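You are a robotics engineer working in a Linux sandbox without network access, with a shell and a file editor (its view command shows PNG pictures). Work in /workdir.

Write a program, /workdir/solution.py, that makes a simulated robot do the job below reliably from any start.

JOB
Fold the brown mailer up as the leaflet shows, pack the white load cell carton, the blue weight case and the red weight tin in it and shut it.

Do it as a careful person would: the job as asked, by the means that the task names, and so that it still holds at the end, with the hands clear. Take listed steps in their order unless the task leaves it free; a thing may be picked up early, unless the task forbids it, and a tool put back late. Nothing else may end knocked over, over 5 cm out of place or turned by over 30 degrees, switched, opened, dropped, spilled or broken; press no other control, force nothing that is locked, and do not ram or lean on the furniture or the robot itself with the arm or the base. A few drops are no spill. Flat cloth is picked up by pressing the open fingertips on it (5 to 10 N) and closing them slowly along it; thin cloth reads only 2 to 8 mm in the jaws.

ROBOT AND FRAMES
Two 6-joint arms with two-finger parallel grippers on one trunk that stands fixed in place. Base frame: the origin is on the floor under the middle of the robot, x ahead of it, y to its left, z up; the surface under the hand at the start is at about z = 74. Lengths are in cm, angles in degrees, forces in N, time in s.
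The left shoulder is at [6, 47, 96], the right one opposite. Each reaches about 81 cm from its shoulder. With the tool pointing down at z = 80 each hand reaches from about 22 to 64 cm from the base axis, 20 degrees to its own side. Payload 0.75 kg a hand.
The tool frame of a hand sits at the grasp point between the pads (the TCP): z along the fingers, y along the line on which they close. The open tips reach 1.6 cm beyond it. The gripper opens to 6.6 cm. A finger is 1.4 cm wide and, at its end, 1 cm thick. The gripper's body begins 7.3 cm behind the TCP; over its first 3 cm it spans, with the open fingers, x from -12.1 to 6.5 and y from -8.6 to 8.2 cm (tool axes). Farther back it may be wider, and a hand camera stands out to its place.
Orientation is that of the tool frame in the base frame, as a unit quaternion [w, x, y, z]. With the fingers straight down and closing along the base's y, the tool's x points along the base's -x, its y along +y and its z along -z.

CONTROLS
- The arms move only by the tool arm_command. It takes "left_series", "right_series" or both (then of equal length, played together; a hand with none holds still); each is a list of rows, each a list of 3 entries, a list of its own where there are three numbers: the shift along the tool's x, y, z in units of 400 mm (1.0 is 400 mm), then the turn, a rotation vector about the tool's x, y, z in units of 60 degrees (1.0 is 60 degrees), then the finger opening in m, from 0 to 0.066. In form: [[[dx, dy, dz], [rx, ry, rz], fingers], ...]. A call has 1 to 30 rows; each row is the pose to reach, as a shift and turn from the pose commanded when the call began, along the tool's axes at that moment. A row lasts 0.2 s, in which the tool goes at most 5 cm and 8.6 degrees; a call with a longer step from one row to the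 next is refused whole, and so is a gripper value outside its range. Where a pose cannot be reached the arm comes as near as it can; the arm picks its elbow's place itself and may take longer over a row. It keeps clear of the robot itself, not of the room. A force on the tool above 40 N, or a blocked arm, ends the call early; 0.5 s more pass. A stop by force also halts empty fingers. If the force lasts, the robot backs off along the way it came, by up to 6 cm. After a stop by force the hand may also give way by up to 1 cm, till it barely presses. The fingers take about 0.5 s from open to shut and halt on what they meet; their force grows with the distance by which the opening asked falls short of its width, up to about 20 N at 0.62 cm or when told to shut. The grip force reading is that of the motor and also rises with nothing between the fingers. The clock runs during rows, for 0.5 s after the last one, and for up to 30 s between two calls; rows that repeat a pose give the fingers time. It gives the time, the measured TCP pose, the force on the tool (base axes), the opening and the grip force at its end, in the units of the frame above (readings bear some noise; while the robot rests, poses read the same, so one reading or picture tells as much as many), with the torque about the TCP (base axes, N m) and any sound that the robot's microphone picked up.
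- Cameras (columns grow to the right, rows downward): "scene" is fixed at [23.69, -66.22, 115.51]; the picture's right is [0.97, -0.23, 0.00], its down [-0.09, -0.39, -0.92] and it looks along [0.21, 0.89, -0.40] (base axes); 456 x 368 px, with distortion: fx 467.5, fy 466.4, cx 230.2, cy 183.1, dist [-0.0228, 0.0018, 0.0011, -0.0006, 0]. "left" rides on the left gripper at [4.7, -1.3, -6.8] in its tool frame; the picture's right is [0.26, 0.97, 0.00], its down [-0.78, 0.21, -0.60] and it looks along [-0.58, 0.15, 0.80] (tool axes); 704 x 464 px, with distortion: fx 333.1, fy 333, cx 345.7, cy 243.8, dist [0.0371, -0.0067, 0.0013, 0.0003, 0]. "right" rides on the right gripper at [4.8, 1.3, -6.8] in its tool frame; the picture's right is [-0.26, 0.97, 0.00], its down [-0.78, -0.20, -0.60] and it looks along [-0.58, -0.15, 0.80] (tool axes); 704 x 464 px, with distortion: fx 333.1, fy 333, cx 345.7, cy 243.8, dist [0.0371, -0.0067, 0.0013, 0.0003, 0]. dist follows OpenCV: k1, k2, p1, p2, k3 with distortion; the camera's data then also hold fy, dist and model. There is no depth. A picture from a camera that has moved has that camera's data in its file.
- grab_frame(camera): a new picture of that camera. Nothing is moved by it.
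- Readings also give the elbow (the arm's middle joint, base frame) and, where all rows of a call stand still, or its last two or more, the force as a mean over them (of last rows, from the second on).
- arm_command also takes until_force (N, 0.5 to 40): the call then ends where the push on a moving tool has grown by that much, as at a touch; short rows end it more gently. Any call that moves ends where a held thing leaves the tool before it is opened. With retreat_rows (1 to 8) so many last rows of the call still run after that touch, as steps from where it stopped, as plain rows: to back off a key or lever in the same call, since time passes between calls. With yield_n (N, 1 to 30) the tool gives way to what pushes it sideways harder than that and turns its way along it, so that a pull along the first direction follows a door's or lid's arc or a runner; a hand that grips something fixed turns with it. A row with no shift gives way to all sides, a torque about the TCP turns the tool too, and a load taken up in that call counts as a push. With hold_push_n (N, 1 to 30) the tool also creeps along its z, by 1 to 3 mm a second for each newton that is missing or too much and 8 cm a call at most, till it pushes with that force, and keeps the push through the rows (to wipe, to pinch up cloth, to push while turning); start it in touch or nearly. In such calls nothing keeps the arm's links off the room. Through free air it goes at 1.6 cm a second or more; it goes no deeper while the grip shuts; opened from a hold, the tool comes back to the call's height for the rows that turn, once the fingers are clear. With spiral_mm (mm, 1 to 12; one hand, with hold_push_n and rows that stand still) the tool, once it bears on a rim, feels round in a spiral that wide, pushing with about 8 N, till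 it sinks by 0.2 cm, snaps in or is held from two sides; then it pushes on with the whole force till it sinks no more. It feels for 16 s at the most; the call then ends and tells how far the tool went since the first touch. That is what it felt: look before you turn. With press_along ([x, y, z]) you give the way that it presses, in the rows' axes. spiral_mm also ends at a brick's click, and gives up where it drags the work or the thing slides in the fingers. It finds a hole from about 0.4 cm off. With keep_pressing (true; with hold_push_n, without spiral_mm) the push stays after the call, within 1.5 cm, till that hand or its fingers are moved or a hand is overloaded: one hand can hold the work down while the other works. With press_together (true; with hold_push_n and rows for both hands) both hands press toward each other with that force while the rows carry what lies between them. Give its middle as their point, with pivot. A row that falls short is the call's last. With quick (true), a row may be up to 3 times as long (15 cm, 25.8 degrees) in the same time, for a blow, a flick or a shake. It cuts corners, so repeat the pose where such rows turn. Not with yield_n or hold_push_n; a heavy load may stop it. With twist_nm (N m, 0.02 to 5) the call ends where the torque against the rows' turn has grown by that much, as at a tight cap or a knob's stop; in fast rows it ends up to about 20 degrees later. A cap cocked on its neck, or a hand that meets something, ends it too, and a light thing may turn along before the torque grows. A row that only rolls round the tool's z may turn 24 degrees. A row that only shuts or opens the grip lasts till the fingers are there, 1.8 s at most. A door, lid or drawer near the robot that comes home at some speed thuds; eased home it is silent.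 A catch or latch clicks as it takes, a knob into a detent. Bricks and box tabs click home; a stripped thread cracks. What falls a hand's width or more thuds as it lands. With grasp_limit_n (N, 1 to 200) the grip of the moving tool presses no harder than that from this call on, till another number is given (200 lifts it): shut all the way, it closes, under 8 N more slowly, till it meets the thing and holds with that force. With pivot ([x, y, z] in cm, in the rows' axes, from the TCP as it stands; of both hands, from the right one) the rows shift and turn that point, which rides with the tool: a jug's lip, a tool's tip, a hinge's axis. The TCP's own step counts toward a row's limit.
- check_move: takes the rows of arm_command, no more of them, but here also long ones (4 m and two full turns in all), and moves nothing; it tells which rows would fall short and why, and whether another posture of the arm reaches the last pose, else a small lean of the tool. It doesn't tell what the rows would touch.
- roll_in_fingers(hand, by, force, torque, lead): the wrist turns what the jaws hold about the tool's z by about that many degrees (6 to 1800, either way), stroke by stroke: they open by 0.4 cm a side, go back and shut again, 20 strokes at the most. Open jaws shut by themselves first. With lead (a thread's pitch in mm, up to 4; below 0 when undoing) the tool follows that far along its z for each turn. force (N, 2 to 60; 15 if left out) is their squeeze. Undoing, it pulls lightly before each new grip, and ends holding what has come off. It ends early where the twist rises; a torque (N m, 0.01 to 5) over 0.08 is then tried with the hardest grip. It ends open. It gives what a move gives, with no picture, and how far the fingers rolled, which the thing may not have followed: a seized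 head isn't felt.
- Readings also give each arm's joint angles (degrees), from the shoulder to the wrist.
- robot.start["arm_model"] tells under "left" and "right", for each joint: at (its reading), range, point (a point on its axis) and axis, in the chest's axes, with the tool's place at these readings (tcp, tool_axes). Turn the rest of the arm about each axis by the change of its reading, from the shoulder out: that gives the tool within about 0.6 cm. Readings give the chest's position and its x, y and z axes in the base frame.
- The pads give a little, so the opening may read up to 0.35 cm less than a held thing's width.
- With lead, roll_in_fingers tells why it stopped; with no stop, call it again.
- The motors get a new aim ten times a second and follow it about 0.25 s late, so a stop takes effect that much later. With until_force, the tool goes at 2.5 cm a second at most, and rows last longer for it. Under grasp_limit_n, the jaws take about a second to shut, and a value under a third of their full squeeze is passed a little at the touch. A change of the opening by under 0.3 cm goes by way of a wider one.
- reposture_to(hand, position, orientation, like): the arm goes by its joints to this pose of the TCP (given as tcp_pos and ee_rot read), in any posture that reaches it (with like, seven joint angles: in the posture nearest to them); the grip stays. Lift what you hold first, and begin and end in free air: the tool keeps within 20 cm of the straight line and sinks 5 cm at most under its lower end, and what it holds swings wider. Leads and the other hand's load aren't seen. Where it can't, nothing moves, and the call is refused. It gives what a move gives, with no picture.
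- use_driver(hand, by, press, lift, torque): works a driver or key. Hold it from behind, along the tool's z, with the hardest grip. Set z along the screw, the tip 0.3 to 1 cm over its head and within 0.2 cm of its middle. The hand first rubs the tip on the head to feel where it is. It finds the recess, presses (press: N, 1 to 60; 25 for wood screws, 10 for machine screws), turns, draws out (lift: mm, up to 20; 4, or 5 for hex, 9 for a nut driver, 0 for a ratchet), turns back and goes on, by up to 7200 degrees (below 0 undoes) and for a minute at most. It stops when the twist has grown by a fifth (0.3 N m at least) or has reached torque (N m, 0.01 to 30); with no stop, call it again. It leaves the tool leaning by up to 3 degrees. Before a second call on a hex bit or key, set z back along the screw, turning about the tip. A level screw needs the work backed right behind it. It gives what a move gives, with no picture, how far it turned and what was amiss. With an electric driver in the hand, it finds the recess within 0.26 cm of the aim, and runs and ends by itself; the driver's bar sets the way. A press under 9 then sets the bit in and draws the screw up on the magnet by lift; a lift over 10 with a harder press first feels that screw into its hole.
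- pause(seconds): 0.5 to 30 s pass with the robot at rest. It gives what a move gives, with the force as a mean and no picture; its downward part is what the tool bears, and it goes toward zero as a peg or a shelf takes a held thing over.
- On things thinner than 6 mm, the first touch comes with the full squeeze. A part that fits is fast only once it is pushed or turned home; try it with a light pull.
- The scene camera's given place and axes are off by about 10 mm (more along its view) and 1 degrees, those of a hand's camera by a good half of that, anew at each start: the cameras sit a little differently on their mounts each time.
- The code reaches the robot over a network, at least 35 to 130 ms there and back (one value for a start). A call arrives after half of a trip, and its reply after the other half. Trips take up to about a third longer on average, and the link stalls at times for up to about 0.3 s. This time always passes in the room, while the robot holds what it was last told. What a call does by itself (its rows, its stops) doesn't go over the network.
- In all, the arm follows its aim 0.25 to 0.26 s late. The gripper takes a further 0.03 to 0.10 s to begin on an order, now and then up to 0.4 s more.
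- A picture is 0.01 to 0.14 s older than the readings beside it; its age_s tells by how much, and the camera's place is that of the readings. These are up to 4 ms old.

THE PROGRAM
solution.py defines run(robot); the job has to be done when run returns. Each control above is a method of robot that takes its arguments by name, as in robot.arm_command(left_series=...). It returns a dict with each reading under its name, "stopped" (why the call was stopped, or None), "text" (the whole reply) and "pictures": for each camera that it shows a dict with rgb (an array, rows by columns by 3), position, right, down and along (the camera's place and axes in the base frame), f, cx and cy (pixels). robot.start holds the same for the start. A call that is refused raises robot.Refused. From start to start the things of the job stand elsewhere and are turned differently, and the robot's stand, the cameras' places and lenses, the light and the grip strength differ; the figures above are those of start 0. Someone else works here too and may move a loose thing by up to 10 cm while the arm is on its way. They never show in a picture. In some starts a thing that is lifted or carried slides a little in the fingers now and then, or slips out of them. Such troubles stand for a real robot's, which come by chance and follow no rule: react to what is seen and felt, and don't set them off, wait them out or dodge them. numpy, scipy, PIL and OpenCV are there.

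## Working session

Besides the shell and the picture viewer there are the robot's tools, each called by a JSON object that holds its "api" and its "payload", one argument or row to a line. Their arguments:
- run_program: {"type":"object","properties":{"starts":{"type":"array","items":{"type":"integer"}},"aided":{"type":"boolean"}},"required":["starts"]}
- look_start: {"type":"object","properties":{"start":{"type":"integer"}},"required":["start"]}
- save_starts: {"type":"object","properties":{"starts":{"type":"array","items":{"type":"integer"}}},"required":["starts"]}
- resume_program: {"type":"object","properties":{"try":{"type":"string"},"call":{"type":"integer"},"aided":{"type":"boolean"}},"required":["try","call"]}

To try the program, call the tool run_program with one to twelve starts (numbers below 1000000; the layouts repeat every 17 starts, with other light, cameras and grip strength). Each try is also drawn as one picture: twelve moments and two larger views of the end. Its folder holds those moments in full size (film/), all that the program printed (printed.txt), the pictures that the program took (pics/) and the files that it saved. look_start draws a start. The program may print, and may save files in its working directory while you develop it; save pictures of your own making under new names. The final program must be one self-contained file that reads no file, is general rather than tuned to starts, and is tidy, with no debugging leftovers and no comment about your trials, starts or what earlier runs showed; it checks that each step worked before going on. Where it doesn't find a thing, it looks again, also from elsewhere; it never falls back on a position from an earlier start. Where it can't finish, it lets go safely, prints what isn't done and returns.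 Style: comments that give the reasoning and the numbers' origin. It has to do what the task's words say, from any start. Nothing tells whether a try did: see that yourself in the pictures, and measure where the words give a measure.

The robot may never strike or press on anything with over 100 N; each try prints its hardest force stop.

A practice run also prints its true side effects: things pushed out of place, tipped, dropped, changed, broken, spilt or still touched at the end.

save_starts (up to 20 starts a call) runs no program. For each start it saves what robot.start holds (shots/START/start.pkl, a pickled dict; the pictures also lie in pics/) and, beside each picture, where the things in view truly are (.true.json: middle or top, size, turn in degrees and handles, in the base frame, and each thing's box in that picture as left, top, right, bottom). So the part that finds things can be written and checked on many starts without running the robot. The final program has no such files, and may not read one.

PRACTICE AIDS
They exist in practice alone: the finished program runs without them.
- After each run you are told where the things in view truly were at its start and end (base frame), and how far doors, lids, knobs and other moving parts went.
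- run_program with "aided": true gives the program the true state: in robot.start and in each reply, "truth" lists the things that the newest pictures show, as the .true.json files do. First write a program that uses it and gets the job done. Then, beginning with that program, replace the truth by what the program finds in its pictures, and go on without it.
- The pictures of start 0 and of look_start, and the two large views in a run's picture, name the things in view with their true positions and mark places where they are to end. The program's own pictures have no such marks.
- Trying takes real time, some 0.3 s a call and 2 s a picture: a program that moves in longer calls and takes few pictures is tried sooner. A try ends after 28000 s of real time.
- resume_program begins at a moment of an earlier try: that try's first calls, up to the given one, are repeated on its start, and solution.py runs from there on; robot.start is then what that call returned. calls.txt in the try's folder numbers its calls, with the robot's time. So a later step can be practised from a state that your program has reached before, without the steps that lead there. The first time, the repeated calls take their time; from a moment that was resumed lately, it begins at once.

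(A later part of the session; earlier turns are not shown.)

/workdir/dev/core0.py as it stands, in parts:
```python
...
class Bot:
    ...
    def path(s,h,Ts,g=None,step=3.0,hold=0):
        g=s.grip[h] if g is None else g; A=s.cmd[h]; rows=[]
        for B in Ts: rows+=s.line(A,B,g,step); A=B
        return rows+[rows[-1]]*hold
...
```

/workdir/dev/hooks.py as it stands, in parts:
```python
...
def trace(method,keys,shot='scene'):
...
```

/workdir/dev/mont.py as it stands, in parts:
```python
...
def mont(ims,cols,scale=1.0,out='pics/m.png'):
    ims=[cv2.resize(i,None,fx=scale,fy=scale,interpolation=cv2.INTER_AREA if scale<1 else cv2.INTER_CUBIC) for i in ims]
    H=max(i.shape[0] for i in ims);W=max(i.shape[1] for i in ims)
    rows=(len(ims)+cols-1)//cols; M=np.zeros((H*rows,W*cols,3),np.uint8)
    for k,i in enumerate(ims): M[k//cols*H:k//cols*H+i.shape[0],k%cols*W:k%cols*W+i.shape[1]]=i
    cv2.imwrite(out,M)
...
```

```bash
cd /workdir; grep -n "roll_s l" runs/065_start0/log.txt | sed -n '18,26p'; cat > dev/sw.py <<'EOF'
#!/usr/bin/env python3
"""sw.py RUN [hand] [min_sum]: condensed side-wall trace."""
import re,sys
run=sys.argv[1]; want=sys.argv[2] if len(sys.argv)>2 else 'lr'; least=float(sys.argv[3]) if len(sys.argv)>3 else 100
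for line in open(f'/workdir/runs/{run}/log.txt'):
    m=re.match(r'\s*(\d+) (roll_s|stroke|latch|press_|\w+)\s+([lr]) \[(.*?)\] e \[(.*?)\] F \[(.*?)\] g (\S+)\s+(\S+) o \[(.*?)\] dM \[(.*?)\]',line)
    if m and m.group(2) in ('roll_s','stroke','latch','press_') and m.group(3) in want:
        S=m.group(3).upper(); v=dict((k,float(x)) for k,x in re.findall(r'(\w+)[=~](-?\d+)',line))
        if S+'outer' not in v: continue
        o,t,i=(v.get(S+k,-1) for k in('outer','top','inner'))
        if o+t+i<least: continue
        f=lambda s:' '.join(s.split())
        print(f"{m.group(1)} {m.group(2)[:3]} {m.group(3)} [{f(m.group(4))}] e[{f(m.group(5))}] F[{f(m.group(6))}] g{m.group(7)}/{m.group(8)} dM[{f(m.group(10))}] {o:.0f} {t:.0f} {i:.0f} ear {v.get(S+'fear',-1):.0f} {v.get(S+'bear',-1):.0f} fb {v.get('front',-1):.0f} {v.get('back',-1):.0f}")
    elif 'click' in line or 'While' in line or 'GIVEUP' in line: print(line.strip()[:100])
EOF
chmod +x dev/sw.py; dev/sw.py 065_start0 l 100 | head -24;  echo; dev/sw.py 065_start15 l 100 | head -28
```

```text
While trying to find the blue weight case: the blue weight case is nowhere to be seen.
While trying to move the blue weight case aside: right hand out of reach, approached as far as the a
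!! 378 ['heard: click, click']
899 rol l [0. 9.5 7.7] e[0. 0.6 -0.2] F[-8 8 3] g2.86/0 dM[-0.4 0.2 -0.5] 90 0 16 ear -1 -1 fb -1 -1
901 rol l [0. 9.5 7.4] e[0. 0.6 -0.2] F[-6 7 2] g3.65/0 dM[-0.4 0.2 -1.5] 90 0 17 ear -1 -1 fb -1 -1
902 rol l [0.1 9.5 7.1] e[0.1 0.6 -0.2] F[-5 7 2] g4.53/0 dM[-0.3 0.2 -1.5] 91 0 17 ear -1 -1 fb -1 -1
904 rol l [0.1 8.7 6.8] e[0.1 0.5 -0.2] F[-3 4 2] g4.0/0 dM[-0.3 0.2 -1.5] 90 0 15 ear -1 -1 fb -1 -1
906 rol l [0.1 8.3 6.4] e[0.1 0.2 -0.2] F[-3 7 2] g4.09/0 dM[-0.3 0.2 -1.5] 90 0 15 ear -1 -1 fb -1 -1
907 rol l [-0. 7.8 6.] e[-0. -0.2 -0.1] F[-4 5 2] g4.34/0 dM[-0.3 0.2 -1.5] 90 0 14 ear -1 -1 fb -1 -1
909 rol l [0.1 7.9 5.6] e[0.1 -0. 0.] F[0 0 4] g4.49/0 dM[-0.3 0.2 -1.5] 87 0 14 ear -1 -1 fb -1 -1
910 rol l [0.1 7.9 4.9] e[0.1 0.3 0.] F[-6 5 6] g4.31/0 dM[-0.3 0.1 -1.5] 87 0 23 ear -1 -1 fb -1 -1
912 rol l [0.2 7.3 4.5] e[0.2 -0. 0.6] F[-7 10 10] g4.18/0 dM[-0.3 0.1 -1.5] 89 0 19 ear -1 -1 fb -1 -1
913 rol l [0.5 7. 4.2] e[0.5 -0.1 1.2] F[-8 12 16] g3.91/0 dM[-0.2 0.1 -1.5] 89 0 24 ear -1 -1 fb -1 -1
914 rol l [0.7 7.5 2.6] e[0.7 0.3 0.7] F[2 6 10] g3.42/1 dM[-0.1 0. -0.5] 89 0 50 ear -1 -1 fb -1 -1
916 str l [0.8 7.9 2.3] e[0.8 0.1 0.7] F[5 -3 -3] g2.45/1 dM[-0.3 0.1 -1.5] 89 0 62 ear -1 -1 fb -1 -1
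917 str l [0.5 8.1 2.4] e[0.5 -0.2 0.6] F[8 -8 -2] g1.86/15 dM[-0.5 0.2 -0.5] 89 0 79 ear -1 -1 fb -1 -1
919 str l [0.4 8.2 2.5] e[0.4 -0.3 0.7] F[8 -7 -2] g1.8/14 dM[-0.5 0.3 -0.5] 89 0 81 ear -1 -1 fb -1 -1
920 str l [0.5 8. 2.3] e[0.5 -0.3 1.2] F[-5 6 18] g1.75/12 dM[-0.5 0.2 -0.5] 90 0 86 ear -1 -1 fb -1 -1
921 str l [0.4 8. 1.4] e[0.4 0.3 0.] F[-6 9 2] g2.4/1 dM[-0.4 0.2 -0.5] 89 0 79 ear -1 -1 fb -1 -1
927 pre l [-0.1 8.4 6.] e[-0.1 0. -0.1] F[-1 1 15] g0.0/16 dM[-0.5 0.2 -0.5] 47 0 58 ear -1 -1 fb -1 -1
928 pre l [-0.1 8.4 5.9] e[-0.1 -0. -0.2] F[-2 1 20] g0.0/16 dM[-0.5 0.2 -0.5] 48 0 61 ear -1 -1 fb -1 -1
954 rol l [-0. 13.2 6.1] e[-0. 0. -0.1] F[-4 2 2] g4.0/0 dM[-0.4 0. -0.1] 47 55 44 ear -1 -1 fb -1 -1
955 rol l [-0.5 11.7 5.5] e[-0.5 -0.6 -0.1] F[-5 2 1] g4.0/0 dM[-0.8 0.6 -1.1] 53 59 45 ear -1 -1 fb -1 -1
957 rol l [-0.2 11.4 5.6] e[-0.2 0.1 -0.4] F[-4 3 2] g4.1/0 dM[-0.1 -0. -1.1] 49 60 47 ear -1 -1 fb -1 -1

!! 375 ['heard: click, click']
881 rol l [-0.1 11.1 8.] e[-0.1 0.2 -0.1] F[-7 5 2] g1.26/0 dM[0. 0.1 -1.1] 79 13 10 ear -1 -1 fb -1 -1
882 rol l [0. 10.1 8.] e[0. 0.2 -0.2] F[-7 4 1] g2.04/0 dM[0. 0.1 -1.1] 88 13 10 ear -1 -1 fb -1 -1
883 rol l [0. 9.5 7.7] e[0. 0.6 -0.2] F[-9 7 3] g2.85/0 dM[0. 0.1 -1.1] 90 22 16 ear -1 -1 fb -1 -1
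884 rol l [0.1 9.4 7.4] e[0.1 0.6 -0.2] F[-7 7 2] g3.66/0 dM[0. 0.1 -1.1] 90 34 17 ear -1 -1 fb -1 -1
886 rol l [0.1 9.5 7.2] e[0.1 0.5 -0.1] F[-7 8 2] g4.49/0 dM[0. 0.1 -1.1] 90 46 17 ear -1 -1 fb -1 -1
887 rol l [0.1 8.5 6.8] e[0.1 0.3 -0.3] F[-6 7 2] g3.72/0 dM[0. 0.1 -1.1] 90 61 15 ear -1 -1 fb -1 -1
889 rol l [0.2 8. 6.6] e[0.2 -0. 0.1] F[-1 2 4] g4.12/0 dM[0. 0.1 -1.1] 90 67 15 ear -1 -1 fb -1 -1
891 rol l [0.2 8. 6.1] e[0.2 0. 0.] F[-4 3 2] g4.36/0 dM[0. 0.1 -1.1] 88 76 15 ear -1 -1 fb -1 -1
892 rol l [0.2 8.1 5.7] e[0.2 0.3 0.1] F[-3 2 3] g4.56/0 dM[0. 0.1 -1.1] 87 86 14 ear -1 -1 fb -1 -1
893 rol l [0.2 8. 4.9] e[0.2 0.4 0.] F[-4 4 4] g4.28/0 dM[0. 0.1 -1.1] 88 98 15 ear -1 -1 fb -1 -1
895 rol l [-0.1 7.2 4.5] e[-0.1 -0.1 0.5] F[-8 12 8] g4.12/0 dM[0. 0.1 -1.1] 88 98 17 ear -1 -1 fb -1 -1
896 rol l [0.2 7.1 4.1] e[0.2 0. 1.2] F[-9 14 16] g3.89/1 dM[-0. 0.1 -2.1] 88 98 22 ear -1 -1 fb -1 -1
898 rol l [0.7 7.4 2.7] e[0.7 0.2 0.8] F[2 7 10] g3.4/1 dM[0.1 0.1 -2.1] 89 98 45 ear -1 -1 fb -1 -1
899 str l [0.2 7.9 2.2] e[0.2 0.1 0.6] F[0 0 -3] g2.46/1 dM[-0. 0.2 -1.1] 90 98 60 ear -1 -1 fb -1 -1
901 str l [0.2 8. 2.5] e[0.2 -0.3 0.7] F[6 -6 -1] g1.85/16 dM[-0. 0.2 -1.1] 89 87 78 ear -1 -1 fb -1 -1
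902 str l [0.2 8. 2.6] e[0.2 -0.5 0.8] F[7 -7 1] g1.67/21 dM[-0. 0.2 -1.1] 89 81 86 ear -1 -1 fb -1 -1
903 str l [0.2 8. 2.4] e[0.2 -0.3 1.3] F[-11 10 21] g1.64/21 dM[-0. 0.2 -1.1] 90 78 89 ear -1 -1 fb -1 -1
904 str l [-0. 7.9 1.6] e[-0. 0.1 0.2] F[-5 4 2] g2.25/2 dM[-0. 0.2 -1.1] 89 86 78 ear -1 -1 fb -1 -1
906 lat l [0.1 7.7 8.5] e[0.1 -0.1 0.1] F[0 0 -5] g2.43/0 dM[-0.1 0.2 -1.1] 52 57 45 ear -1 -1 fb -1 -1
908 pre l [0.1 8.3 8.1] e[0.1 -0.1 0.1] F[8 -6 -2] g0.02/17 dM[-0.1 0.2 -1.1] 52 57 45 ear -1 -1 fb -1 -1
909 pre l [0. 8.5 6.7] e[0. 0.1 0.1] F[1 -1 3] g0.02/17 dM[-0.1 0.2 -1.1] 48 63 50 ear -1 -1 fb -1 -1
910 pre l [-0.1 8.7 5.9] e[-0.1 0.3 -0.2] F[-2 2 14] g0.02/17 dM[-0.1 0.2 -1.1] 45 66 55 ear -1 -1 fb -1 -1
911 pre l [-0.1 8.7 5.8] e[-0.1 0.3 -0.3] F[-4 1 20] g0.02/17 dM[-0.1 0.2 -1.1] 45 65 56 ear -1 -1 fb -1 -1
913 pre l [0. 8.4 10.1] e[0. -0. 0.] F[1 0 -3] g0.02/17 dM[-0.1 0.2 -1.1] 46 57 45 ear -1 -1 fb -1 -1
928 rol l [-0. 13.5 6.2] e[-0. 0.1 -0.] F[-5 2 2] g3.9/0 dM[-0. 0.2 0.2] 46 57 45 ear -1 -1 fb -1 -1
929 rol l [-0.6 11.5 5.8] e[-0.6 -0.6 -0.1] F[-4 1 0] g3.88/0 dM[0.1 0.2 0.2] 48 58 45 ear -1 -1 fb -1 -1
930 rol l [-0. 11.1 5.9] e[-0. 0. -0.3] F[-6 3 1] g3.98/0 dM[0. 0.2 0.2] 49 61 47 ear -1 -1 fb -1 -1
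```

```bash
cd /workdir; ls runs/065_start15/ runs/065_start15/film; ls runs/065_start15/pics | tail -30; cat dev/mont.py | head -30; grep -n "roll_s l\|stroke l" runs/065_start15/log.txt | sed -n '23,32p' | cut -c1-400
```

```text
runs/065_start15/:
calls.txt
ck_back_wall.pkl
ck_ears.pkl
ck_front_wall.pkl
ck_make_room.pkl
ck_place_blank.pkl
ck_regauge.pkl
ck_survey.pkl
film
film.png
log.txt
map.png
pics
printed.txt
solution.py

runs/065_start15/film:
00_0s.png
01_34s.png
02_100s.png
03_151s.png
04_237s.png
05_334s.png
06_519s.png
07_749s.png
08_851s.png
09_924s.png
10_1019s.png
11_1084s.png
489_left.json
489_left.png
490_scene.json
490_scene.png
511_right.json
511_right.png
512_scene.json
512_scene.png
518_left.json
518_left.png
519_scene.json
519_scene.png
521_left.json
521_left.png
522_scene.json
522_scene.png
540_right.json
540_right.png
541_scene.json
541_scene.png
547_left.json
547_left.png
548_scene.json
548_scene.png
550_left.json
550_left.png
551_scene.json
551_scene.png
571_right.json
571_right.png
import sys,glob,cv2,numpy as np
def mont(ims,cols,scale=1.0,out='pics/m.png'):
    ims=[cv2.resize(i,None,fx=scale,fy=scale,interpolation=cv2.INTER_AREA if scale<1 else cv2.INTER_CUBIC) for i in ims]
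    H=max(i.shape[0] for i in ims);W=max(i.shape[1] for i in ims)
    rows=(len(ims)+cols-1)//cols; M=np.zeros((H*rows,W*cols,3),np.uint8)
    for k,i in enumerate(ims): M[k//cols*H:k//cols*H+i.shape[0],k%cols*W:k%cols*W+i.shape[1]]=i
    cv2.imwrite(out,M)
if __name__=='__main__':
    cols=int(sys.argv[1]);sc=float(sys.argv[2]); fs=sys.argv[3:]
    ims=[]
    for f in fs:
        i=cv2.imread(f); cv2.putText(i,f.split('/')[-1][:-4],(3,14),0,0.5,(0,255,255),1); ims.append(i)
    mont(ims,cols,sc)
```

```bash
cd /workdir; cat src/30_mailer.py; cat dev/hooks.py 2>/dev/null | head -150; ls dev
```

```text
# ---------------------------------------------------------------------------------------------- the mailer

# The mailer's frame lies on the table under the middle of its floor, with X towards the lid and Y to the
# left. Panels are given as they lie in the flat blank; the sizes are the blank's own, measured in pictures.
CARD = 0.3
Panel = namedtuple('Panel', 'parent hinge axis outline')


def blank_panels():
    def mirrored(half):
        return half + [(x, -y) for x, y in half[::-1]]

    ear = [(5.9, 8.5), (5.9, 13.2), (6.3, 13.65), (9.6, 13.65), (11.0, 11.05), (11.15, 8.5)]
    table = {  # name: parent, a point on the crease, the way outward from it, outline
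        'base': (None, (0, 0), (1, 0), mirrored([(-5.65, 8.82), (5.65, 8.82)])),
        'front': ('base', (-5.65, 0), (-1, 0), mirrored([(-5.65, 8.5), (-11.35, 8.5)])),
        'back': ('base', (5.65, 0), (1, 0), mirrored([(5.65, 8.5), (11.42, 8.5)])),
        'lid': ('back', (11.42, 0), (1, 0), mirrored([(11.42, 7.7), (22.35, 7.7)])),
        'tuck': ('lid', (22.35, 0), (1, 0),
                 mirrored([(22.35, 7.25), (25.3, 7.25), (26.2, 7.07), (26.93, 6.58), (27.42, 5.85), (27.6, 4.95)]))}
    for hand in HANDS:
        for name, (parent, y, outline) in {
                'front ear': ('front', 8.5, [(-x, y) for x, y in ear]),
                'back ear': ('back', 8.5, ear),
                'outer': ('base', 8.82, [(-5.78, 8.82), (-5.78, 14.65), (5.78, 14.65), (5.78, 8.82)]),
                'top': (hand + ' outer', 14.65, [(-5.35, 14.65), (-5.35, 15.3), (5.35, 15.3), (5.35, 14.65)]),
                'inner': (hand + ' top', 15.3, [(-5.35, 15.3), (-5.05, 20.78), (5.05, 20.78), (5.35, 15.3)]),
                'wing': ('lid', 7.7, [(11.7, 7.7), (11.75, 8.35), (12.1, 9.1), (12.7, 10.05), (14.2, 11.3),
                                      (16.25, 12.55), (20.0, 12.55), (21.75, 7.7)])}.items():
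            s = SIDE[hand]
            table[f'{hand} {name}'] = (parent, (0, s * y), (0, s), [(a, s * b) for a, b in outline])
    return {name: Panel(parent, vec(*hinge, CARD / 2), np.cross(vec(*outward, 0), EZ), np.array(outline, float))
            for name, (parent, hinge, outward, outline) in table.items()}


PANELS = blank_panels()
CREASES = list(PANELS)[1:]
BLANK_CENTRE = vec(5.3, 0, 0)  # of its area; no corner lies more than 23.2 from it


def frames(angles):
    """For each panel, the pose that takes its points from the flat blank to the mailer folded so."""
    result = {'base': np.eye(4)}
    for name in CREASES:
        parent, hinge, axis, _ = PANELS[name]
        R = turn(axis * angles.get(name, 0))
        result[name] = result[parent] @ pose(hinge - R @ hinge, R)
    return result


def along_outline(outline, spacing):
    """Points round a polygon, and the direction of the edge at each."""
    points, directions = [], []
    for a, b in zip(outline, np.roll(outline, -1, 0)):
        count = max(1, round(np.linalg.norm(b - a) / spacing))
        points += [a + (b - a) * (k + 0.5) / count for k in range(count)]
        directions += [unit(b - a)] * count
    return np.array(points), np.array(directions)


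def cover(outline, heights, spacing=0.8):
    """Points spread over a polygon at each of the heights."""
    grid = itertools.product(*[np.arange(low, high, spacing) for low, high in zip(outline.min(0), outline.max(0))])
    inside = [p for p in grid if cv2.pointPolygonTest(outline.astype(np.float32), p, False) > 0]
    points = np.vstack([outline, along_outline(outline, spacing)[0], *inside])
    return np.vstack([np.c_[points, np.full(len(points), z)] for z in heights])


PANEL_POINTS = {name: cover(panel.outline, [CARD / 2]) for name, panel in PANELS.items()}


class Mailer:
    """Where the mailer is believed to be, and how far each crease is folded (inward counts up)."""

    def __init__(self, place):
        self.place = vec(*place)
        self.angles = dict.fromkeys(CREASES, 0.0)

    @property
    def state(self):
        return np.r_[self.place, list(self.angles.values())]

    @state.setter
    def state(self, values):
        self.place, self.angles = values[:3], dict(zip(CREASES, values[3:]))

    def guess(self, changes):
        return np.r_[self.place, list({**self.angles, **changes}.values())]

    @property
    def pose(self):
        return flat_pose(*self.place)

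    def at(self, p, R=np.eye(3)):
        return self.pose @ pose(p, R)

    def frames(self, changes=None):
        """The panels' poses in the base frame, with some creases at other angles if wanted."""
        M = self.pose
        return {name: M @ F for name, F in frames({**self.angles, **(changes or {})}).items()}

    def points(self, changes=None):
        return np.vstack([apply(F, PANEL_POINTS[name]) for name, F in self.frames(changes).items()])

# ======================= DEV HOOKS
import pickle,base64,time,traceback
np.set_printoptions(suppress=True,linewidth=170,precision=2)
CAL={'left':([0.48,-0.1,-0.64-0.25,-1.23,2.44,-0.71],[-0.21,0.14,-0.29,0.53,-0.11,-0.08-0.2]),'right':([0.54,0.63,-0.71-0.12,-1.22,-1.33,1.99],[0.46,-0.11,-0.46,-0.54,0.17,0.27])}
NAMES={'front wall':'front','back wall':'back','lid':'lid','tuck flap':'tuck'}
for _s in HANDS: NAMES.update({_s+' '+a:_s+' '+b for a,b in(('front ear','front ear'),('back ear','back ear'),('outer wall','outer'),('wall top','top'),('inner wall','inner'),('lid wing','wing'))})
SHORT={k:(k if ' ' not in k else k[0].upper()+k.split(' ',1)[1].replace('front ','f').replace('back ','b')) for k in CREASES}
class Spy:
    def __init__(s,r,n=0): s.r=r; s.n=n; s.start=r.start; s.Refused=r.Refused; s.ang={}; s.things={}; s.place=None; s.tilt=0; s.seen=set(); s.upd(r.start); s.pics=0; s.pt=0
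    def upd(s,r):
        s.seen=set()
        for t in r.get('truth') or []:
            s.things[t['name']]=t
            if t['name']=='brown mailer': s.place=vec(*t['centre'][:2],wrap(t['yaw']+90)); s.tilt=t['tilt']
            elif 'now' in t and t['name'][13:] in NAMES: s.ang[NAMES[t['name'][13:]]]=t['now']; s.seen.add(NAMES[t['name'][13:]])
    def __getattr__(s,k):
        def f(**kw):
            s.n+=1; s.pics+=k=='grab_frame'; t=time.time(); r=getattr(s.r,k)(**kw); s.upd(r); s.pt+=(time.time()-t)*(k=='grab_frame')
            extra=[l for l in r['text'].split('\n') if l.startswith(('heard','stopped')) or 'out of reach' in l]
            if extra: print('   !!',s.n,[e.replace('stopped in ','').replace('the force on the tool passed its limit','FORCE').replace('the held thing left the tool','left')[:34] for e in extra])
            return r
        return f
def say(w,label,h,keys=''):
    r=w.reply; s=w.robot; M=w.mailer.pose
    print(f"{r['time_s']:4.0f} {label:8s}",h[0],(inv(M)@w.tip(h))[:3,3].round(1),'e',(M[:3,:3].T@(w.tip(h)-w.aim(h))[:3,3]).round(1),'F',np.round(r[h+'_force']).astype(int),'g',round(w.width(h),2),round(r[h+'_gripper_force']),'o',np.round(r[OTHER[h]+'_force']).astype(int),'dM',None if s.place is None else (s.place-w.mailer.place).round(1),s.tilt,' '.join(f"{SHORT[k]}{'=' if k in s.seen else '~'}{v:.0f}" for k,v in s.ang.items() if SHORT[k] in keys.split()))
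def sync(w):
    w.robot.grab_frame(camera='scene'); w.mailer.place=w.robot.place.copy(); w.mailer.angles.update(w.robot.ang)
def ckpt(w,name):
    d={k:v for k,v in w.__dict__.items() if k not in('robot','reply')}
    pickle.dump(dict(n=w.robot.n,ang=w.robot.ang,d=pickle.dumps(plain(d))),open(f'ck_{name}.pkl','wb')); print('CKPT',name,w.robot.n,'t',round(w.reply['time_s']),'pics',w.robot.pics,'cpu',round(time.process_time()))
def plain(o):
    if isinstance(o,dict): return {k:plain(v) for k,v in o.items()}
    if isinstance(o,list): return [plain(v) for v in o]
    if type(o).__name__ in('Sighting','Hold'): return ('#',type(o).__name__,tuple(o))
    if type(o).__name__ in('Arm','Mailer','Item','Table'): return ('@',type(o).__name__,plain(o.__dict__))
    return o
def unplain(o):
    if isinstance(o,dict): return {k:unplain(v) for k,v in o.items()}
    if isinstance(o,list): return [unplain(v) for v in o]
    if isinstance(o,tuple) and len(o)==3 and isinstance(o[0],str):
        if o[0]=='#': return globals()[o[1]](*o[2])
        if o[0]=='@': x=object.__new__(globals()[o[1]]); x.__dict__.update(unplain(o[2])); return x
    return o
def resume(cls,robot):
    if not STATES or robot.start['time_s']<1: return cls(Spy(robot))
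    st=min((pickle.loads(base64.b64decode(x)) for x in STATES),key=lambda st:sum(abs(unplain(pickle.loads(st['d']))['arm'][h].q-Hands(robot).joints(h)).sum() for h in HANDS)); w=cls(Spy(robot,st['n'])); w.robot.ang={**st['ang'],**w.robot.ang}; w.__dict__.update(unplain(pickle.loads(st['d']))); upgrade(w); return w
def upgrade(w):
    for i in w.items: i.packed_by=i.length if i.length<6 else i.width
def items_line(w):
    out=[]
    for it in w.items:
        t=w.robot.things.get(it.name)
        out.append(f"{it.colour} {None if it.place is None else np.round(it.place,1)}"+('' if t is None or it.place is None else f" err{np.round(it.place[:2]-t['centre'][:2],1)}"))
    return ' '.join(out)
_look,_recognise,_touch=Worker.look,recognise,Worker.touch
SHARES=[]; DOUBT=[]
def recognise(m,v,g,s):
    d,sh=_recognise(m,v,g,s); SHARES.append(round(sh,2)); DOUBT[:]=[d]; return d,sh
def look(w,*names):
    SHARES.clear(); moved=set(names)|{k for o in w.outcomes for k in o}; v=_look(w,*names); s=w.robot; m=w.mailer
    bad=[k for k in CREASES if k in moved or (k in s.seen and abs(s.ang[k]-m.angles[k])>6)]
    print(f"  {w.reply['time_s']:4.0f} #{s.n} look",''.join(x.hand[0] for x in v),[float(x) for x in SHARES],DOUBT[0][:3].round(1),m.place.round(1),'' if s.place is None else (m.place-s.place).round(1),' '.join(f"{SHORT[k]} {m.angles[k]:.0f}"+(f"({DOUBT[0][3+CREASES.index(k)]:.0f})" if k in names else '')+(f"/{s.ang[k]:.0f}" if k in s.seen else '') for k in bad)); return v
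def touch(w,h,T,f):
    R=_touch(w,h,T,f); print(f"   touch {h[0]} rise {R[2,3]-T[2,3]:.2f} e",(w.tip(h)-R)[:3,3].round(1),'Fz',round(w.reply[h+'_force'][2])); return R
Worker.look,Worker.touch=look,touch
def draw_table(w,name='map.png'):
    t=w.table; h=np.logical_and.accumulate(t.solid).sum(0); im=np.dstack([h*50,h*50+t.mat*60,h*50]).clip(0,255).astype(np.uint8); im=cv2.resize(im,None,fx=6,fy=6,interpolation=cv2.INTER_NEAREST)
    for P,c in [(w.mailer.points(),(60,140,220))]+[(i.points(),(0,0,255)) for i in w.items if i.place is not None]:
        for p in P: cv2.circle(im,(int((p[1]-t.LOW[1]+.5)*6),int((p[0]-t.LOW[0]+.5)*6)),1,c,-1)
    cv2.line(im,(0,int((t.edge-20)*6)),(2000,int((t.edge-20)*6)),(255,0,0)); cv2.imwrite(name,im[::-1,::-1])
STAGES='survey make_room place_blank regauge back_wall front_wall ears sides place_box pack_all lid_flaps wings close'.split()
_carry=Job.carry
def carry(w,item,hand,grip,target):
    print(f'   carry {item.colour} {hand} lean {grip.lean} skew {grip.skew} w {grip.width}',item.place.round(1),'->',target[:2,3].round(1),round(heading_of(target))); _carry(w,item,hand,grip,target)
Job.carry=carry
_find=Job.find
def find(w,item): _find(w,item); print('   found',items_line(w).split(item.colour)[1][:44])
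Job.find=find
def stages(robot,first='survey',last='close',prep=None):
    w=resume(Job,robot); t=time.time()
    if prep: prep(w)
    try:
        for name in STAGES[STAGES.index(first):STAGES.index(last)+1]:
            getattr(w,name)()
            if name=='survey': print('mailer',w.mailer.place.round(2),len(w.sightings),len(w.rests),'edge',w.table.edge,items_line(w)); draw_table(w)
            ckpt(w,name)
    except Exception: print(traceback.format_exc()[-900:])
    print('real',round(time.time()-t),'pic time',round(w.robot.pt)); return w

def trace(method,keys,shot='scene'):
    "print the state after every play() inside that method"
    f=getattr(Job,method)
    def g(w,*a,**k):
        def play(series,free=False):
            names=[x.name for x in traceback.extract_stack()]
            try: return Hands.play(w,series,free)
            finally:
                if 'fly' not in names and 'touch' not in names:
                    h=list(series)[0]; say(w,[n for n in names[:-1] if n not in('work','move','jaws','rise')][-1][:6],h,keys)
        def look(*n):
            v=Worker.look(w,*n); w.robot.grab_frame(camera=shot); return v
        w.play=play; w.look=look; w.robot.grab_frame(camera=shot)
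        try: return f(w,*a,**k)
        finally: del w.play,w.look
    setattr(Job,method,g)
def load(path):
    st=pickle.load(open(path,'rb')); w=Dry(Fake()); w.__dict__.update(unplain(pickle.loads(st['d']))); upgrade(w); return w

def quiet(f):
    "run(robot) with its prints in log.txt"
    def run(robot):
        import sys; out=sys.stdout; sys.stdout=open('log.txt','w',buffering=1)
        try: f(robot)
        except Exception: print(traceback.format_exc()[-700:])
        sys.stdout=out; print(open('log.txt').read()[-60:])
    return run

def whole(robot):
    "the real run() with checkpoints after each stage"
    w=Job(Spy(robot)); t=time.time()
    try:
        for name in STAGES:
            getattr(w,'begin' if name=='survey' else name)()
            if name=='survey': print('mailer',w.mailer.place.round(2),len(w.sightings),len(w.rests),'edge',w.table.edge,items_line(w)); draw_table(w)
            ckpt(w,name)
        print('ALL DONE')
    except GiveUp as e: print('GIVEUP',e); w.give_up()
    except Exception: print(traceback.format_exc()[-700:])
    print('real',round(time.time()-t))
b.sh
base.py
cal4.pkl
cal_004_start4.pkl
cal_045_start10.pkl
cal_045_start14.pkl
cal_045_start3.pkl
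carve.py
clr.py
collect.py
core0.py
core1.py
ed.py
exp1.py
exp2.py
exp_common.py
fing.py
fing2.py
fit4.pkl
flat0.py
geo.py
hooks.py
lag.py
lay.py
lay17.py
lg.sh
lid2.py
lid3.py
lidtest.py
mk.sh
mont.py
off.py
old_60_job.py
rect.py
steps.py
sw.py
t1.py
t2.py
t3.py
t4.py
t5.py
t6.py
t7.py
t8.py
t9.py
tmp.pkl
top.py
tv.py
```

```bash
cd /workdir; python3 dev/mont.py 2 1.0 runs/065_start15/pics/489_left.png runs/065_start15/pics/511_right.png runs/065_start15/pics/518_left.png runs/065_start15/pics/521_left.png
```

```text
(no output)
```

View /workdir/pics/m.png

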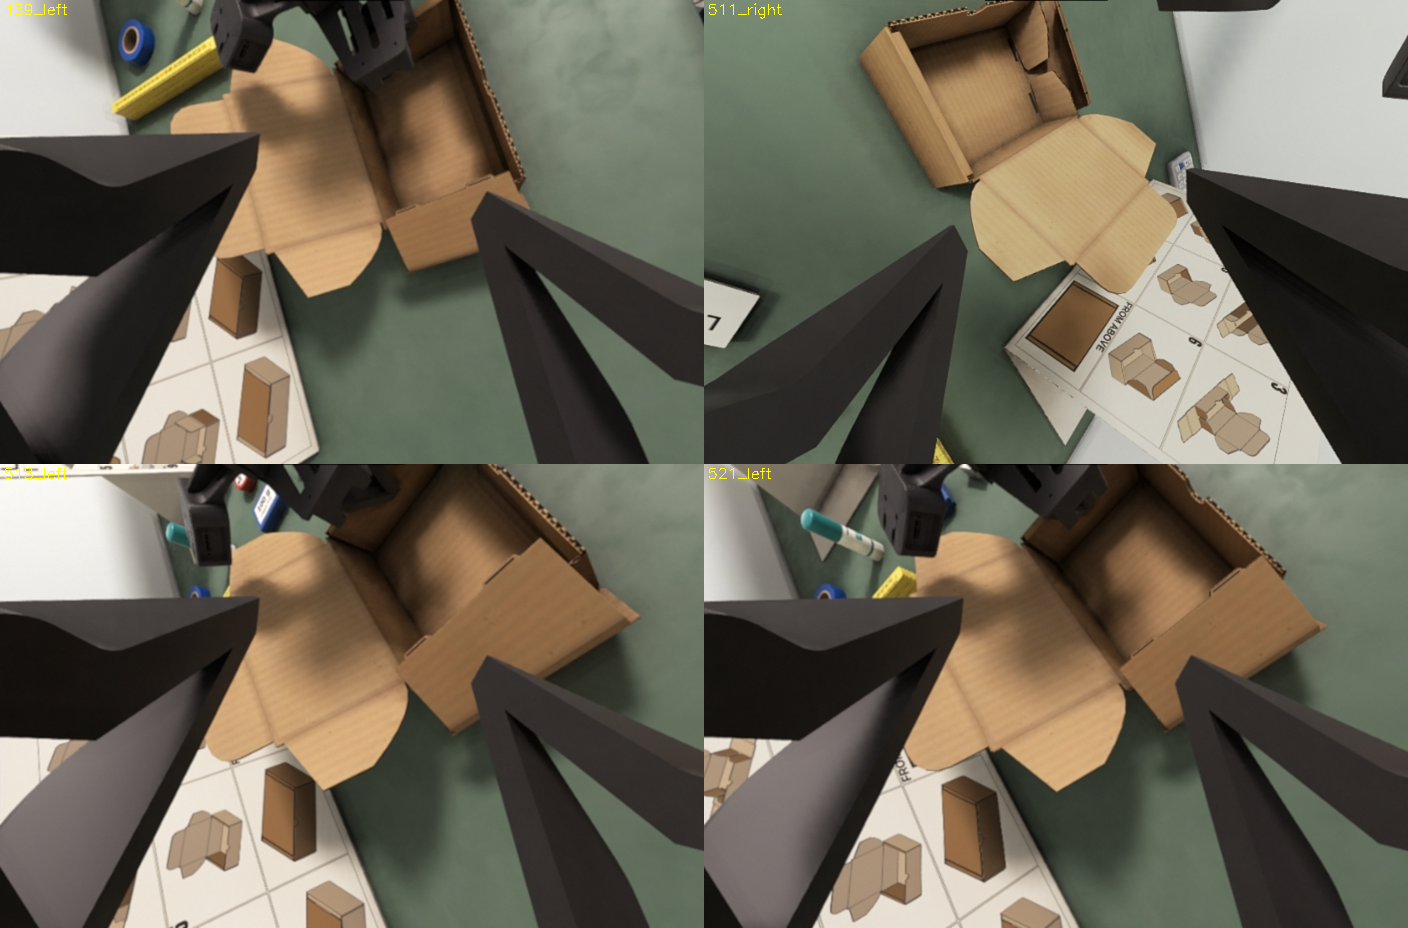

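```bash
cd /workdir; ls runs/065_start15/pics | grep png | tr '\n' ' ' | cut -c1-3000; python3 - <<'EOF'
import cv2,sys
sys.path.insert(0,'dev')
from mont import mont
a=cv2.imread('runs/065_start15/pics/511_right.png')[0:200,140:420]
b=cv2.imread('runs/065_start15/pics/571_right.png')
c=cv2.imread('runs/065_start15/pics/540_right.png')
mont([cv2.resize(a,(704,503),interpolation=cv2.INTER_CUBIC),b,c,cv2.imread('runs/065_start15/film/11_1084s.png')],2)
EOF
grep "look" runs/065_start15/log.txt | tail -22 | cut -c1-200; tail -40 runs/065_start15/printed.txt
```

```text
000_left.png 000_right.png 000_scene.png 006_left.png 008_left.png 012_right.png 015_right.png 017_right.png 022_left.png 026_left.png 029_left.png 032_left.png 034_left.png 037_left.png 041_right.png 045_right.png 047_right.png 051_right.png 054_right.png 056_right.png 059_right.png 061_right.png 067_right.png 080_right.png 084_right.png 086_right.png 100_right.png 104_right.png 117_right.png 130_left.png 146_left.png 151_left.png 153_left.png 155_left.png 158_left.png 161_right.png 163_right.png 166_right.png 168_right.png 179_left.png 188_left.png 212_left.png 220_left.png 252_left.png 259_left.png 291_left.png 301_left.png 322_left.png 339_left.png 348_right.png 368_right.png 385_right.png 386_scene.png 430_right.png 431_scene.png 439_left.png 440_scene.png 486_left.png 487_scene.png 489_left.png 490_scene.png 511_right.png 512_scene.png 518_left.png 519_scene.png 521_left.png 522_scene.png 540_right.png 541_scene.png 547_left.png 548_scene.png 550_left.png 551_scene.png 571_right.png 
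   353 #177 look l [0.86] [0.1 0.1 0.2] [37.   7.4 -0.9] [ 0.1  0.1 -0.9] Lwing 48(3)/48
   364 #185 look l [0.88] [0.1 0.1 0.2] [36.9  7.  -1.3] [ 0.2 -0.2 -0.3] Lwing 48(2)/48
   426 #214 look l [0.87] [0.1 0.1 0.2] [41.   6.4 -0.2] [ 0.2 -0.1 -0.2] back 82(1)/81 lid -47(1)/-46 Lbear -39 Lwing 12/11 Rbear -21/-38
   437 #221 look l [0.79] [0.1 0.1 0.2] [41.   6.4 -0.2] [ 0.2 -0.1 -0.2] Rbear -21/-38
   499 #250 look l [0.8] [0.1 0.1 0.2] [41.2  6.  -0.8] [-0.  -0.3 -0.8] front 87(5)/87 Lfear -8/-8 Rfear -7/-8 Rbear -21/-38
   519 #259 look l [0.77] [0.1 0.1 0.2] [41.4  6.3 -1. ] [ 0.1 -0.1 -1. ] Rbear -26/-38
   577 #278 look l [0.76] [0.1 0.1 0.2] [41.2  6.4 -0.9] [ 0.   0.  -0.9] Lbear 91/89 Rbear -26/-38
   628 #294 look l [0.8] [0.1 0.1 0.2] [41.5  6.1 -0.8] [ 0.2 -0.3 -0.8] Lfear 91/89 Rbear -26/-38
   649 #303 look r [0.8] [0.1 0.1 0.2] [41.3  6.  -0.9] [ 0.1 -0.2 -0.9] 
   706 #321 look r [0.79] [0.1 0.1 0.2] [41.5  6.2  0.8] [-0.1 -0.1 -0.2] Rbear 88/87
   757 #337 look r [0.82] [0.1 0.1 0.2] [41.6  6.2  0.8] [-0.1  0.  -1.2] Rfear 90/89
   832 #381 look r [0.8] [0.1 0.1 0.2] [41.9  6.5  2.7] [ 0.  -0.1 -0.3] Lfear 92/85 Router 89 Rtop 81 Rinner 98/96
   850 #390 look l [0.79] [0.1 0.1 0.2] [42.1  6.3  3.1] [ 0.3 -0.1  0.1] 
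   915 #436 look l [0.88] [0.1 0.1 0.2] [42.3  6.1  2.1] [ 0.  -0.3  0.1] Louter 46 Ltop 50 Linner 48
   922 #439 look l [0.89] [0.1 0.1 0.2] [42.3  6.2  1.8] [ 0.  -0.2 -0.2] Louter 46(2)
   958 #461 look r [0.75] [0.1 0.1 0.2] [42.4  6.2  1.2] [ 0.1 -0.2 -0.8] Louter 54/52 Ltop 55/57 Linner 65/38
   978 #468 look l [0.71] [0.1 0.1 0.2] [42.5  6.   1.3] [ 0.2 -0.3 -0.7] Linner 65/38
   982 #471 look l [0.69] [0.1 0.1 0.2] [42.6  6.   1.2] [ 0.3 -0.3 -0.8] Louter 52(2) Linner 64/38
  1012 #490 look r [0.83] [0.1 0.1 0.2] [42.5  6.   0.2] [ 0.  -0.2 -0.8] Louter 55/52 Ltop 50/57 Linner 62/42
  1032 #497 look l [0.79] [0.1 0.1 0.2] [42.8  5.9  0.4] [ 0.3 -0.2 -0.6] 
  1035 #500 look l [0.86] [0.1 0.1 0.2] [42.6  5.9  0.4] [ 0.1 -0.2 -0.6] Louter 52(2) Linner 56/42
  1071 #521 look r [0.79] [0.1 0.1 0.2] [42.7  5.9 -0.2] [ 0.1 -0.2 -0.2] Louter 57/52 Ltop 57/57 Linner 65/42
 Linner 65/42
GIVEUP could not lock the left wall
real 1100
```

View /workdir/pics/m.png

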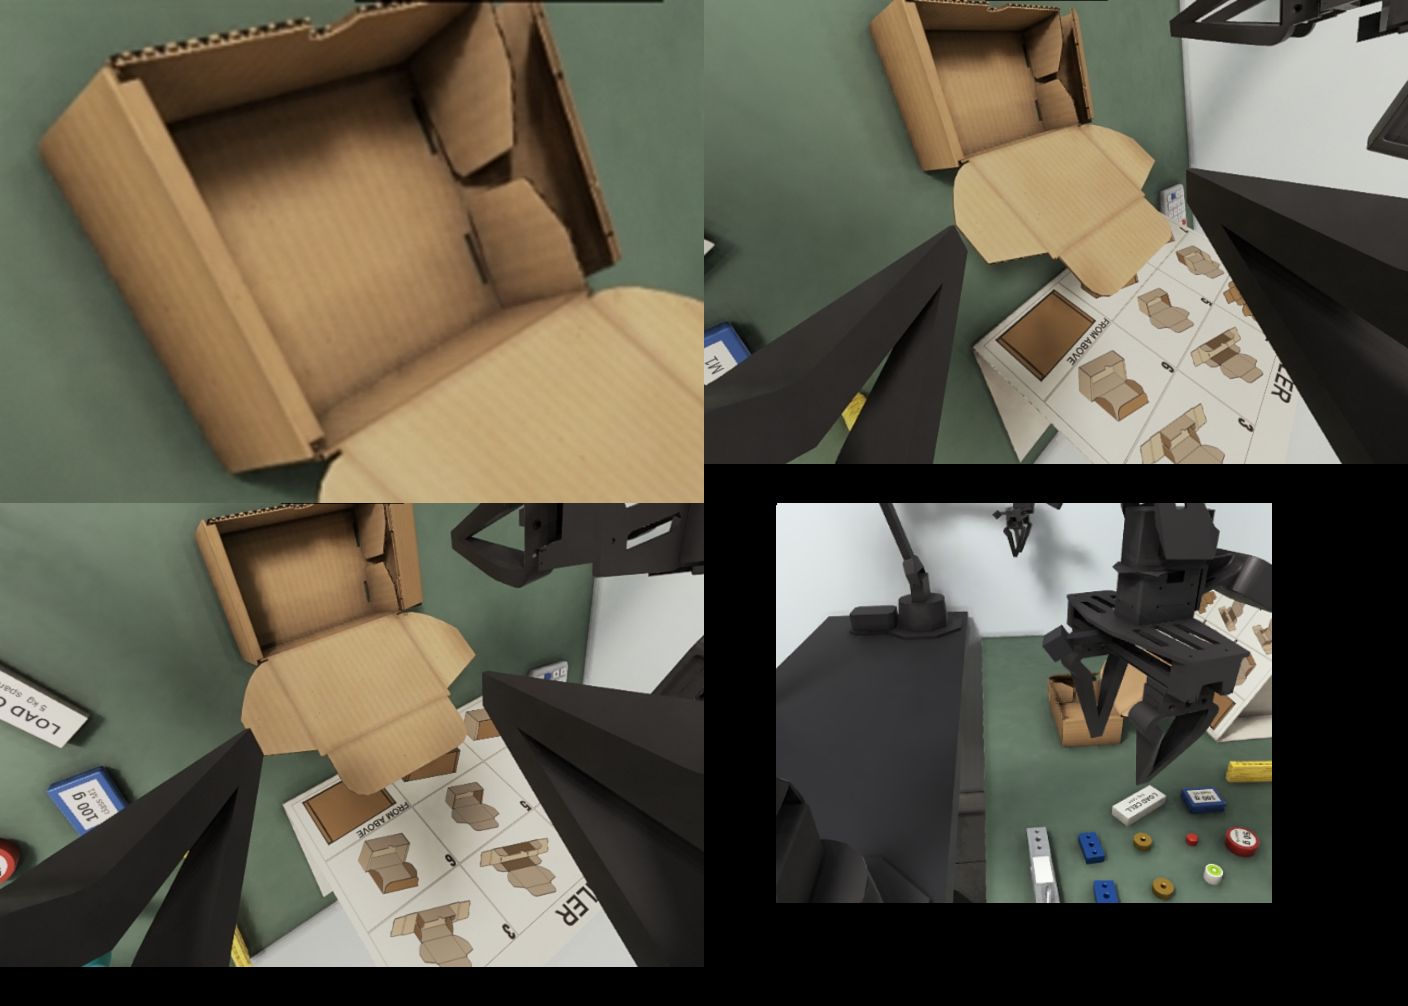

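```bash
cd /workdir; grep "roll_s  *l" runs/065_start15/log.txt | sed -n '24,26p' | cut -c1-400; tail -12 runs/065_start15/solution.py; for r in 2 6 10; do echo == $r; dev/sw.py 065_start$r l 185 | cut -d' ' -f1,2,4-19| sed 's/ ear.*//' | head -13; done
```

```text
 898 roll_s   l [0.7 7.4 2.7] e [0.7 0.2 0.8] F [ 2  7 10] g 3.4 1 o [-3 -4 14] dM [ 0.1  0.1 -2.1] 0 Rfear=90 Rinner=96 Rtop=84 Router=90 Rbear=90 Louter=89 Ltop=98 Linner=45
 928 roll_s   l [-0.  13.5  6.2] e [-0.   0.1 -0. ] F [-5  2  2] g 3.9 0 o [ 1  0 11] dM [-0.   0.2  0.2] 0 Rfear=90 Rinner=96 Rtop=84 Router=90 Rbear=90 Louter=46 Ltop=57 Linner=45
 929 roll_s   l [-0.6 11.5  5.8] e [-0.6 -0.6 -0.1] F [-4  1  0] g 3.88 0 o [-2 -8 12] dM [0.1 0.2 0.2] 0 Rfear=90 Rinner=96 Rtop=84 Router=90 Rbear=90 Louter=48 Ltop=58 Linner=45
            getattr(w,'begin' if name=='survey' else name)()
            if name=='survey': print('mailer',w.mailer.place.round(2),len(w.sightings),len(w.rests),'edge',w.table.edge,items_line(w)); draw_table(w)
            ckpt(w,name)
        print('ALL DONE')
    except GiveUp as e: print('GIVEUP',e); w.give_up()
    except Exception: print(traceback.format_exc()[-700:])
    print('real',round(time.time()-t))
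trace('roll_side','Router Rtop Rinner Rfear Rbear Louter Ltop Linner',shot='scene')
trace('shut','lid tuck back front')
trace('press_lid','lid tuck back')
trace('lower_wings','lid Lwing Rwing back')
run=quiet(whole)
== 2
While trying find the blue weight case: the blue weight case is nowhere to be seen.
!! 388 click, click']
978 str [0.6 8.2 2.4] e[0.6 -0.1 0.6] F[3 -1 0] g1.41/11 dM[0. 0.1 -1.2] 90 0 98
980 str [0.6 8.4 2.5] e[0.6 -0.1 0.7] F[4 -4 0] g0.84/23 dM[0.1 -0. -1.2] 90 0 111
981 str [0.6 8.5 2.4] e[0.6 -0. 0.7] F[1 0 26] g0.91/24 dM[0. 0. -1.2] 90 0 106
!! 440 click, click']
983 str [0. 8.6 0.4] e[0. 0.1 -0.9] F[6 -6 14] g0.93/11 dM[0. 0.1 -0.2] 90 0 95
While trying lock the left wall: stopped in row 2 (left hand): the force on the tool passed
== 6
!! 356 click, click']
911 rol [0.1 7.9 5.4] e[0.1 0.1 -0.1] F[-5 5 4] g4.53/0 dM[0.9 0.2 -1.7] 90 88 12
912 rol [0.1 7.8 5.1] e[0.1 0.2 0.2] F[-5 5 6] g4.36/0 dM[0.9 0.2 -1.7] 90 90 16
914 rol [0.2 7.2 4.4] e[0.2 -0.2 0.4] F[-5 9 7] g4.22/0 dM[1. 0.2 -1.7] 90 91 23
916 rol [0.5 6.9 4.1] e[0.5 -0.2 1.1] F[-8 13 15] g3.87/3 dM[1. 0.3 -1.7] 90 92 27
917 rol [0.7 7.3 2.8] e[0.7 0.2 0.9] F[2 3 10] g3.23/0 dM[1.1 0.1 -1.7] 90 92 53
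918 str [0.4 7.9 2.1] e[0.4 0.1 0.5] F[8 -7 -2] g2.45/1 dM[0.9 0.2 -0.7] 90 92 69
920 str [0.3 8.1 2.4] e[0. 0. 0.] F[4 -4 0] g1.65/2 dM[0.8 0.2 -0.7] 89 74 95
921 str [0.3 8.3 2.4] e[0.3 -0. 0.6] F[7 -6 3] g1.42/8 dM[0.8 0.3 -0.7] 90 73 98
928 str [0.3 8.5 2.4] e[0.3 -0. 0.6] F[5 -4 2] g0.9/15 dM[0.8 0.1 -0.7] 90 70 110
!! 408 click, click']
929 str [0.3 8.5 2.1] e[0.3 -0. 0.4] F[5 -4 26] g0.96/17 dM[0.8 0.3 -0.7] 90 81 99
930 str [-0.3 8.6 0.4] e[-0.3 0.3 -0.7] F[-5 6 1] g1.22/0 dM[0.6 0.3 -0.7] 90 82 97
== 10
!! 370 click, click']
916 rol [0.1 8.1 5.4] e[0.1 0.2 -0.2] F[-5 4 3] g4.5/0 dM[0.4 -0.1 -1.] 87 92 12
918 rol [0.1 7.9 5.1] e[0.1 0.3 0.2] F[-4 2 6] g4.27/0 dM[0.3 -0.1 -1.] 88 93 17
919 rol [-0. 7.2 4.3] e[-0. -0.1 0.4] F[-6 8 8] g4.21/0 dM[0.3 -0.1 -1.] 88 93 24
920 rol [0.3 6.8 4.] e[0.3 -0.3 1.] F[-8 12 16] g3.9/2 dM[0.5 -0.3 -2.] 89 93 28
922 rol [0.7 7.3 2.8] e[0.7 0.1 0.9] F[1 7 12] g3.3/0 dM[0.6 -0.3 -2.] 88 94 51
923 str [0.7 7.8 2.3] e[0.7 0.1 0.7] F[6 -4 1] g2.28/2 dM[0.4 -0.1 -2.] 89 93 66
925 str [0.4 8. 2.4] e[0.4 -0.3 0.6] F[4 -3 -1] g1.74/13 dM[0.2 -0. -1.] 90 84 82
926 str [0.4 8.1 2.5] e[0.4 -0.4 0.7] F[7 -7 0] g1.35/18 dM[0.3 -0.1 -1.] 90 73 98
928 str [0.4 8.2 2.5] e[0.4 -0.3 0.8] F[3 -4 24] g1.24/15 dM[0.3 -0.1 -1.] 90 71 102
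!! 422 click, click']
930 str [-0.4 8.7 0.] e[-0.4 0.2 -1.3] F[2 -6 14] g0.98/10 dM[-0.1 0.2 -1.] 90 83 98
931 str [-0.3 8.6 0.1] e[-0.3 0.3 -1.] F[-2 2 -2] g1.27/0 dM[0.1 -0. -0.] 90 83 98
```

```bash
cd /workdir; sed -n 95,223p src/20_arm.py
```

```text
        self.way = np.clip(self.way + (q - self.q) / 0.1, -1, 1)
        self.q = q
        L = links(self.hand, q)
        # The upper arm, the forearm and the hand weigh about 8 N each.
        centres = [(L.origins[1] + L.origins[2]) / 2, (L.origins[2] + L.origins[3]) / 2,
                   apply(L.tip, (-1.5, 0, 9.5 - HAND_LENGTH))]
        weight = sum(joint_torques(L, centre, -8 * EZ) * (np.arange(6) < carriers)
                     for centre, carriers in zip(centres, (2, 3, 6)))
        play = JOINT_PLAY + vec(0, 0.09, 0, 0, 0, 0) * abs(weight)
        ahead = play * self.way - JOINT_SAG * weight - self.bias
        if load is not None:
            torque = joint_torques(L, L.tip[:3, 3], load[:3])
            if len(load) == 6:
                torque = torque + L.axes @ load[3:] / 100
            ahead = ahead + np.degrees(torque / JOINT_STIFFNESS)
        return links(self.hand, q + ahead).tip


class Hands:
    """Moves the two hands through true poses in the base frame."""

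    def __init__(self, robot):
        self.robot, self.reply, self.heard = robot, robot.start, ''
        self.arm = {hand: Arm(hand, self.reading(hand)) for hand in HANDS}
        self.unsure = set(HANDS)  # hands whose commanded pose is known only roughly

    def reading(self, hand):
        w, x, y, z = self.reply[hand + '_ee_rot']
        return pose(self.reply[hand + '_tcp_pos'], Rotation.from_quat([x, y, z, w]).as_matrix()) @ shift(0, 0, TIP)

    def joints(self, hand):
        return solve(hand, self.reading(hand))

    def tip(self, hand):
        return self.arm[hand].place(self.joints(hand))

    def aim(self, hand):
        return self.arm[hand].aim

    def width(self, hand):
        return self.reply[hand + '_gripper_width']

    def call(self, control, **arguments):
        """Use one of the robot's controls, and note its readings and what the microphone heard."""
        try:
            self.reply = getattr(self.robot, control)(**arguments)
        except self.robot.Refused as refusal:
            self.unsure.update(HANDS)
            raise Snag(f'{control} was refused: {refusal}')
        self.heard += ' '.join(line for line in self.reply['text'].split('\n') if line.startswith('heard'))

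    def wait(self, seconds):
        self.call('pause', seconds=seconds)

    def anchor(self, hand):
        """Rows count from the commanded pose, which no reading gives; one absolute move makes it known."""
        arm = self.arm[hand]
        T = arm.lead(arm.q)
        x, y, z, w = Rotation.from_matrix(T[:3, :3]).as_quat()
        try:
            self.call('reposture_to', hand=hand, position=apply(T, (0, 0, -TIP)).tolist(), orientation=[w, x, y, z],
                      like=self.reply[hand + '_joint angles'])
        except Snag:
            return
        arm.command = T
        self.unsure.discard(hand)

    def encode(self, hand, rows):
        """Rows of true poses as rows of arm_command."""
        arm, back, encoded = self.arm[hand], shift(0, 0, -TIP), []
        origin = inv(arm.command @ back)
        for row in rows:
            T = arm.lead(arm.joints(row.pose), row.load)
            distance, angle = gap(arm.command @ back, T @ back)
            # A row may go 5 cm and 8.6 degrees; what is cut off here is made up in the next one.
            arm.command = blend(arm.command, T, 1 / max(1, distance / 4.7, angle / 8.4))
            arm.grip = float(np.clip(row.grip, 0, 6.6))
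            step = origin @ arm.command @ back
            encoded.append([(step[:3, 3] / 40).tolist(), (turn_of(step[:3, :3]) / 60).tolist(),
                            min(arm.grip / 100, 0.066)])
        return encoded

    def play(self, series, free=False):
        """Play rows for one hand or both. Returns False where something left the fingers on the way.

        In free air the joints' remaining lag is learnt at the end; in touch it would be the load's.
        """
        for hand, rows in series.items():
            if joint_margin(self.arm[hand].joints(np.array([row.pose for row in rows])))[1:].min(initial=0) < -4:
                raise Snag(f'the {hand} hand cannot reach that far')
        count = max(len(rows) for rows in series.values())
        for first in range(0, count, 30):
            span = range(first, min(count, first + 30))
            calls = {hand + '_series': self.encode(hand, [rows[min(k, len(rows) - 1)] for k in span])
                     for hand, rows in series.items()}
            self.call('arm_command', **calls)
            lines = self.reply['text'].split('\n')
            trouble = self.reply['stopped'] or next((line for line in lines if 'out of reach' in line), None)
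            if trouble:
                # The command is now the pose measured at the stop, and the arm has since sagged below it.
                for hand in series:
                    arm = self.arm[hand]
                    arm.q, arm.way = self.joints(hand), np.zeros(6)
                    arm.command = arm.lead(arm.q)
                    self.unsure.add(hand)
                if 'left the tool' in trouble:
                    return False
                raise Snag(trouble)
        if free:
            for hand in series:
                self.arm[hand].bias += 0.6 * np.clip(self.joints(hand) - self.arm[hand].q, -1.5, 1.5)
        return True

    def line(self, hand, poses, grip=None, pace=2.0, rest=0, load=None):
        """Rows straight through the poses at pace cm a row, and rest more rows at the last one."""
        grip = self.arm[hand].grip if grip is None else grip
        A, rows = self.aim(hand), []
        for B in poses:
            distance, angle = gap(A, B)
            count = max(1, math.ceil(max(distance / pace, angle / min(6.5, 5 * pace))))
            rows += [Row(blend(A, B, s), grip, load) for s in steps(0, 1, count)]
            A = B
        return rows + rows[-1:] * rest

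    def move(self, hand, *poses, grip=None, pace=2.0, rest=0, load=None, free=False):
        return self.play({hand: self.line(hand, poses, grip, pace, rest, load)}, free)

    def jaws(self, hand, grip):
        return self.move(hand, self.aim(hand), grip=grip, rest=3)
```

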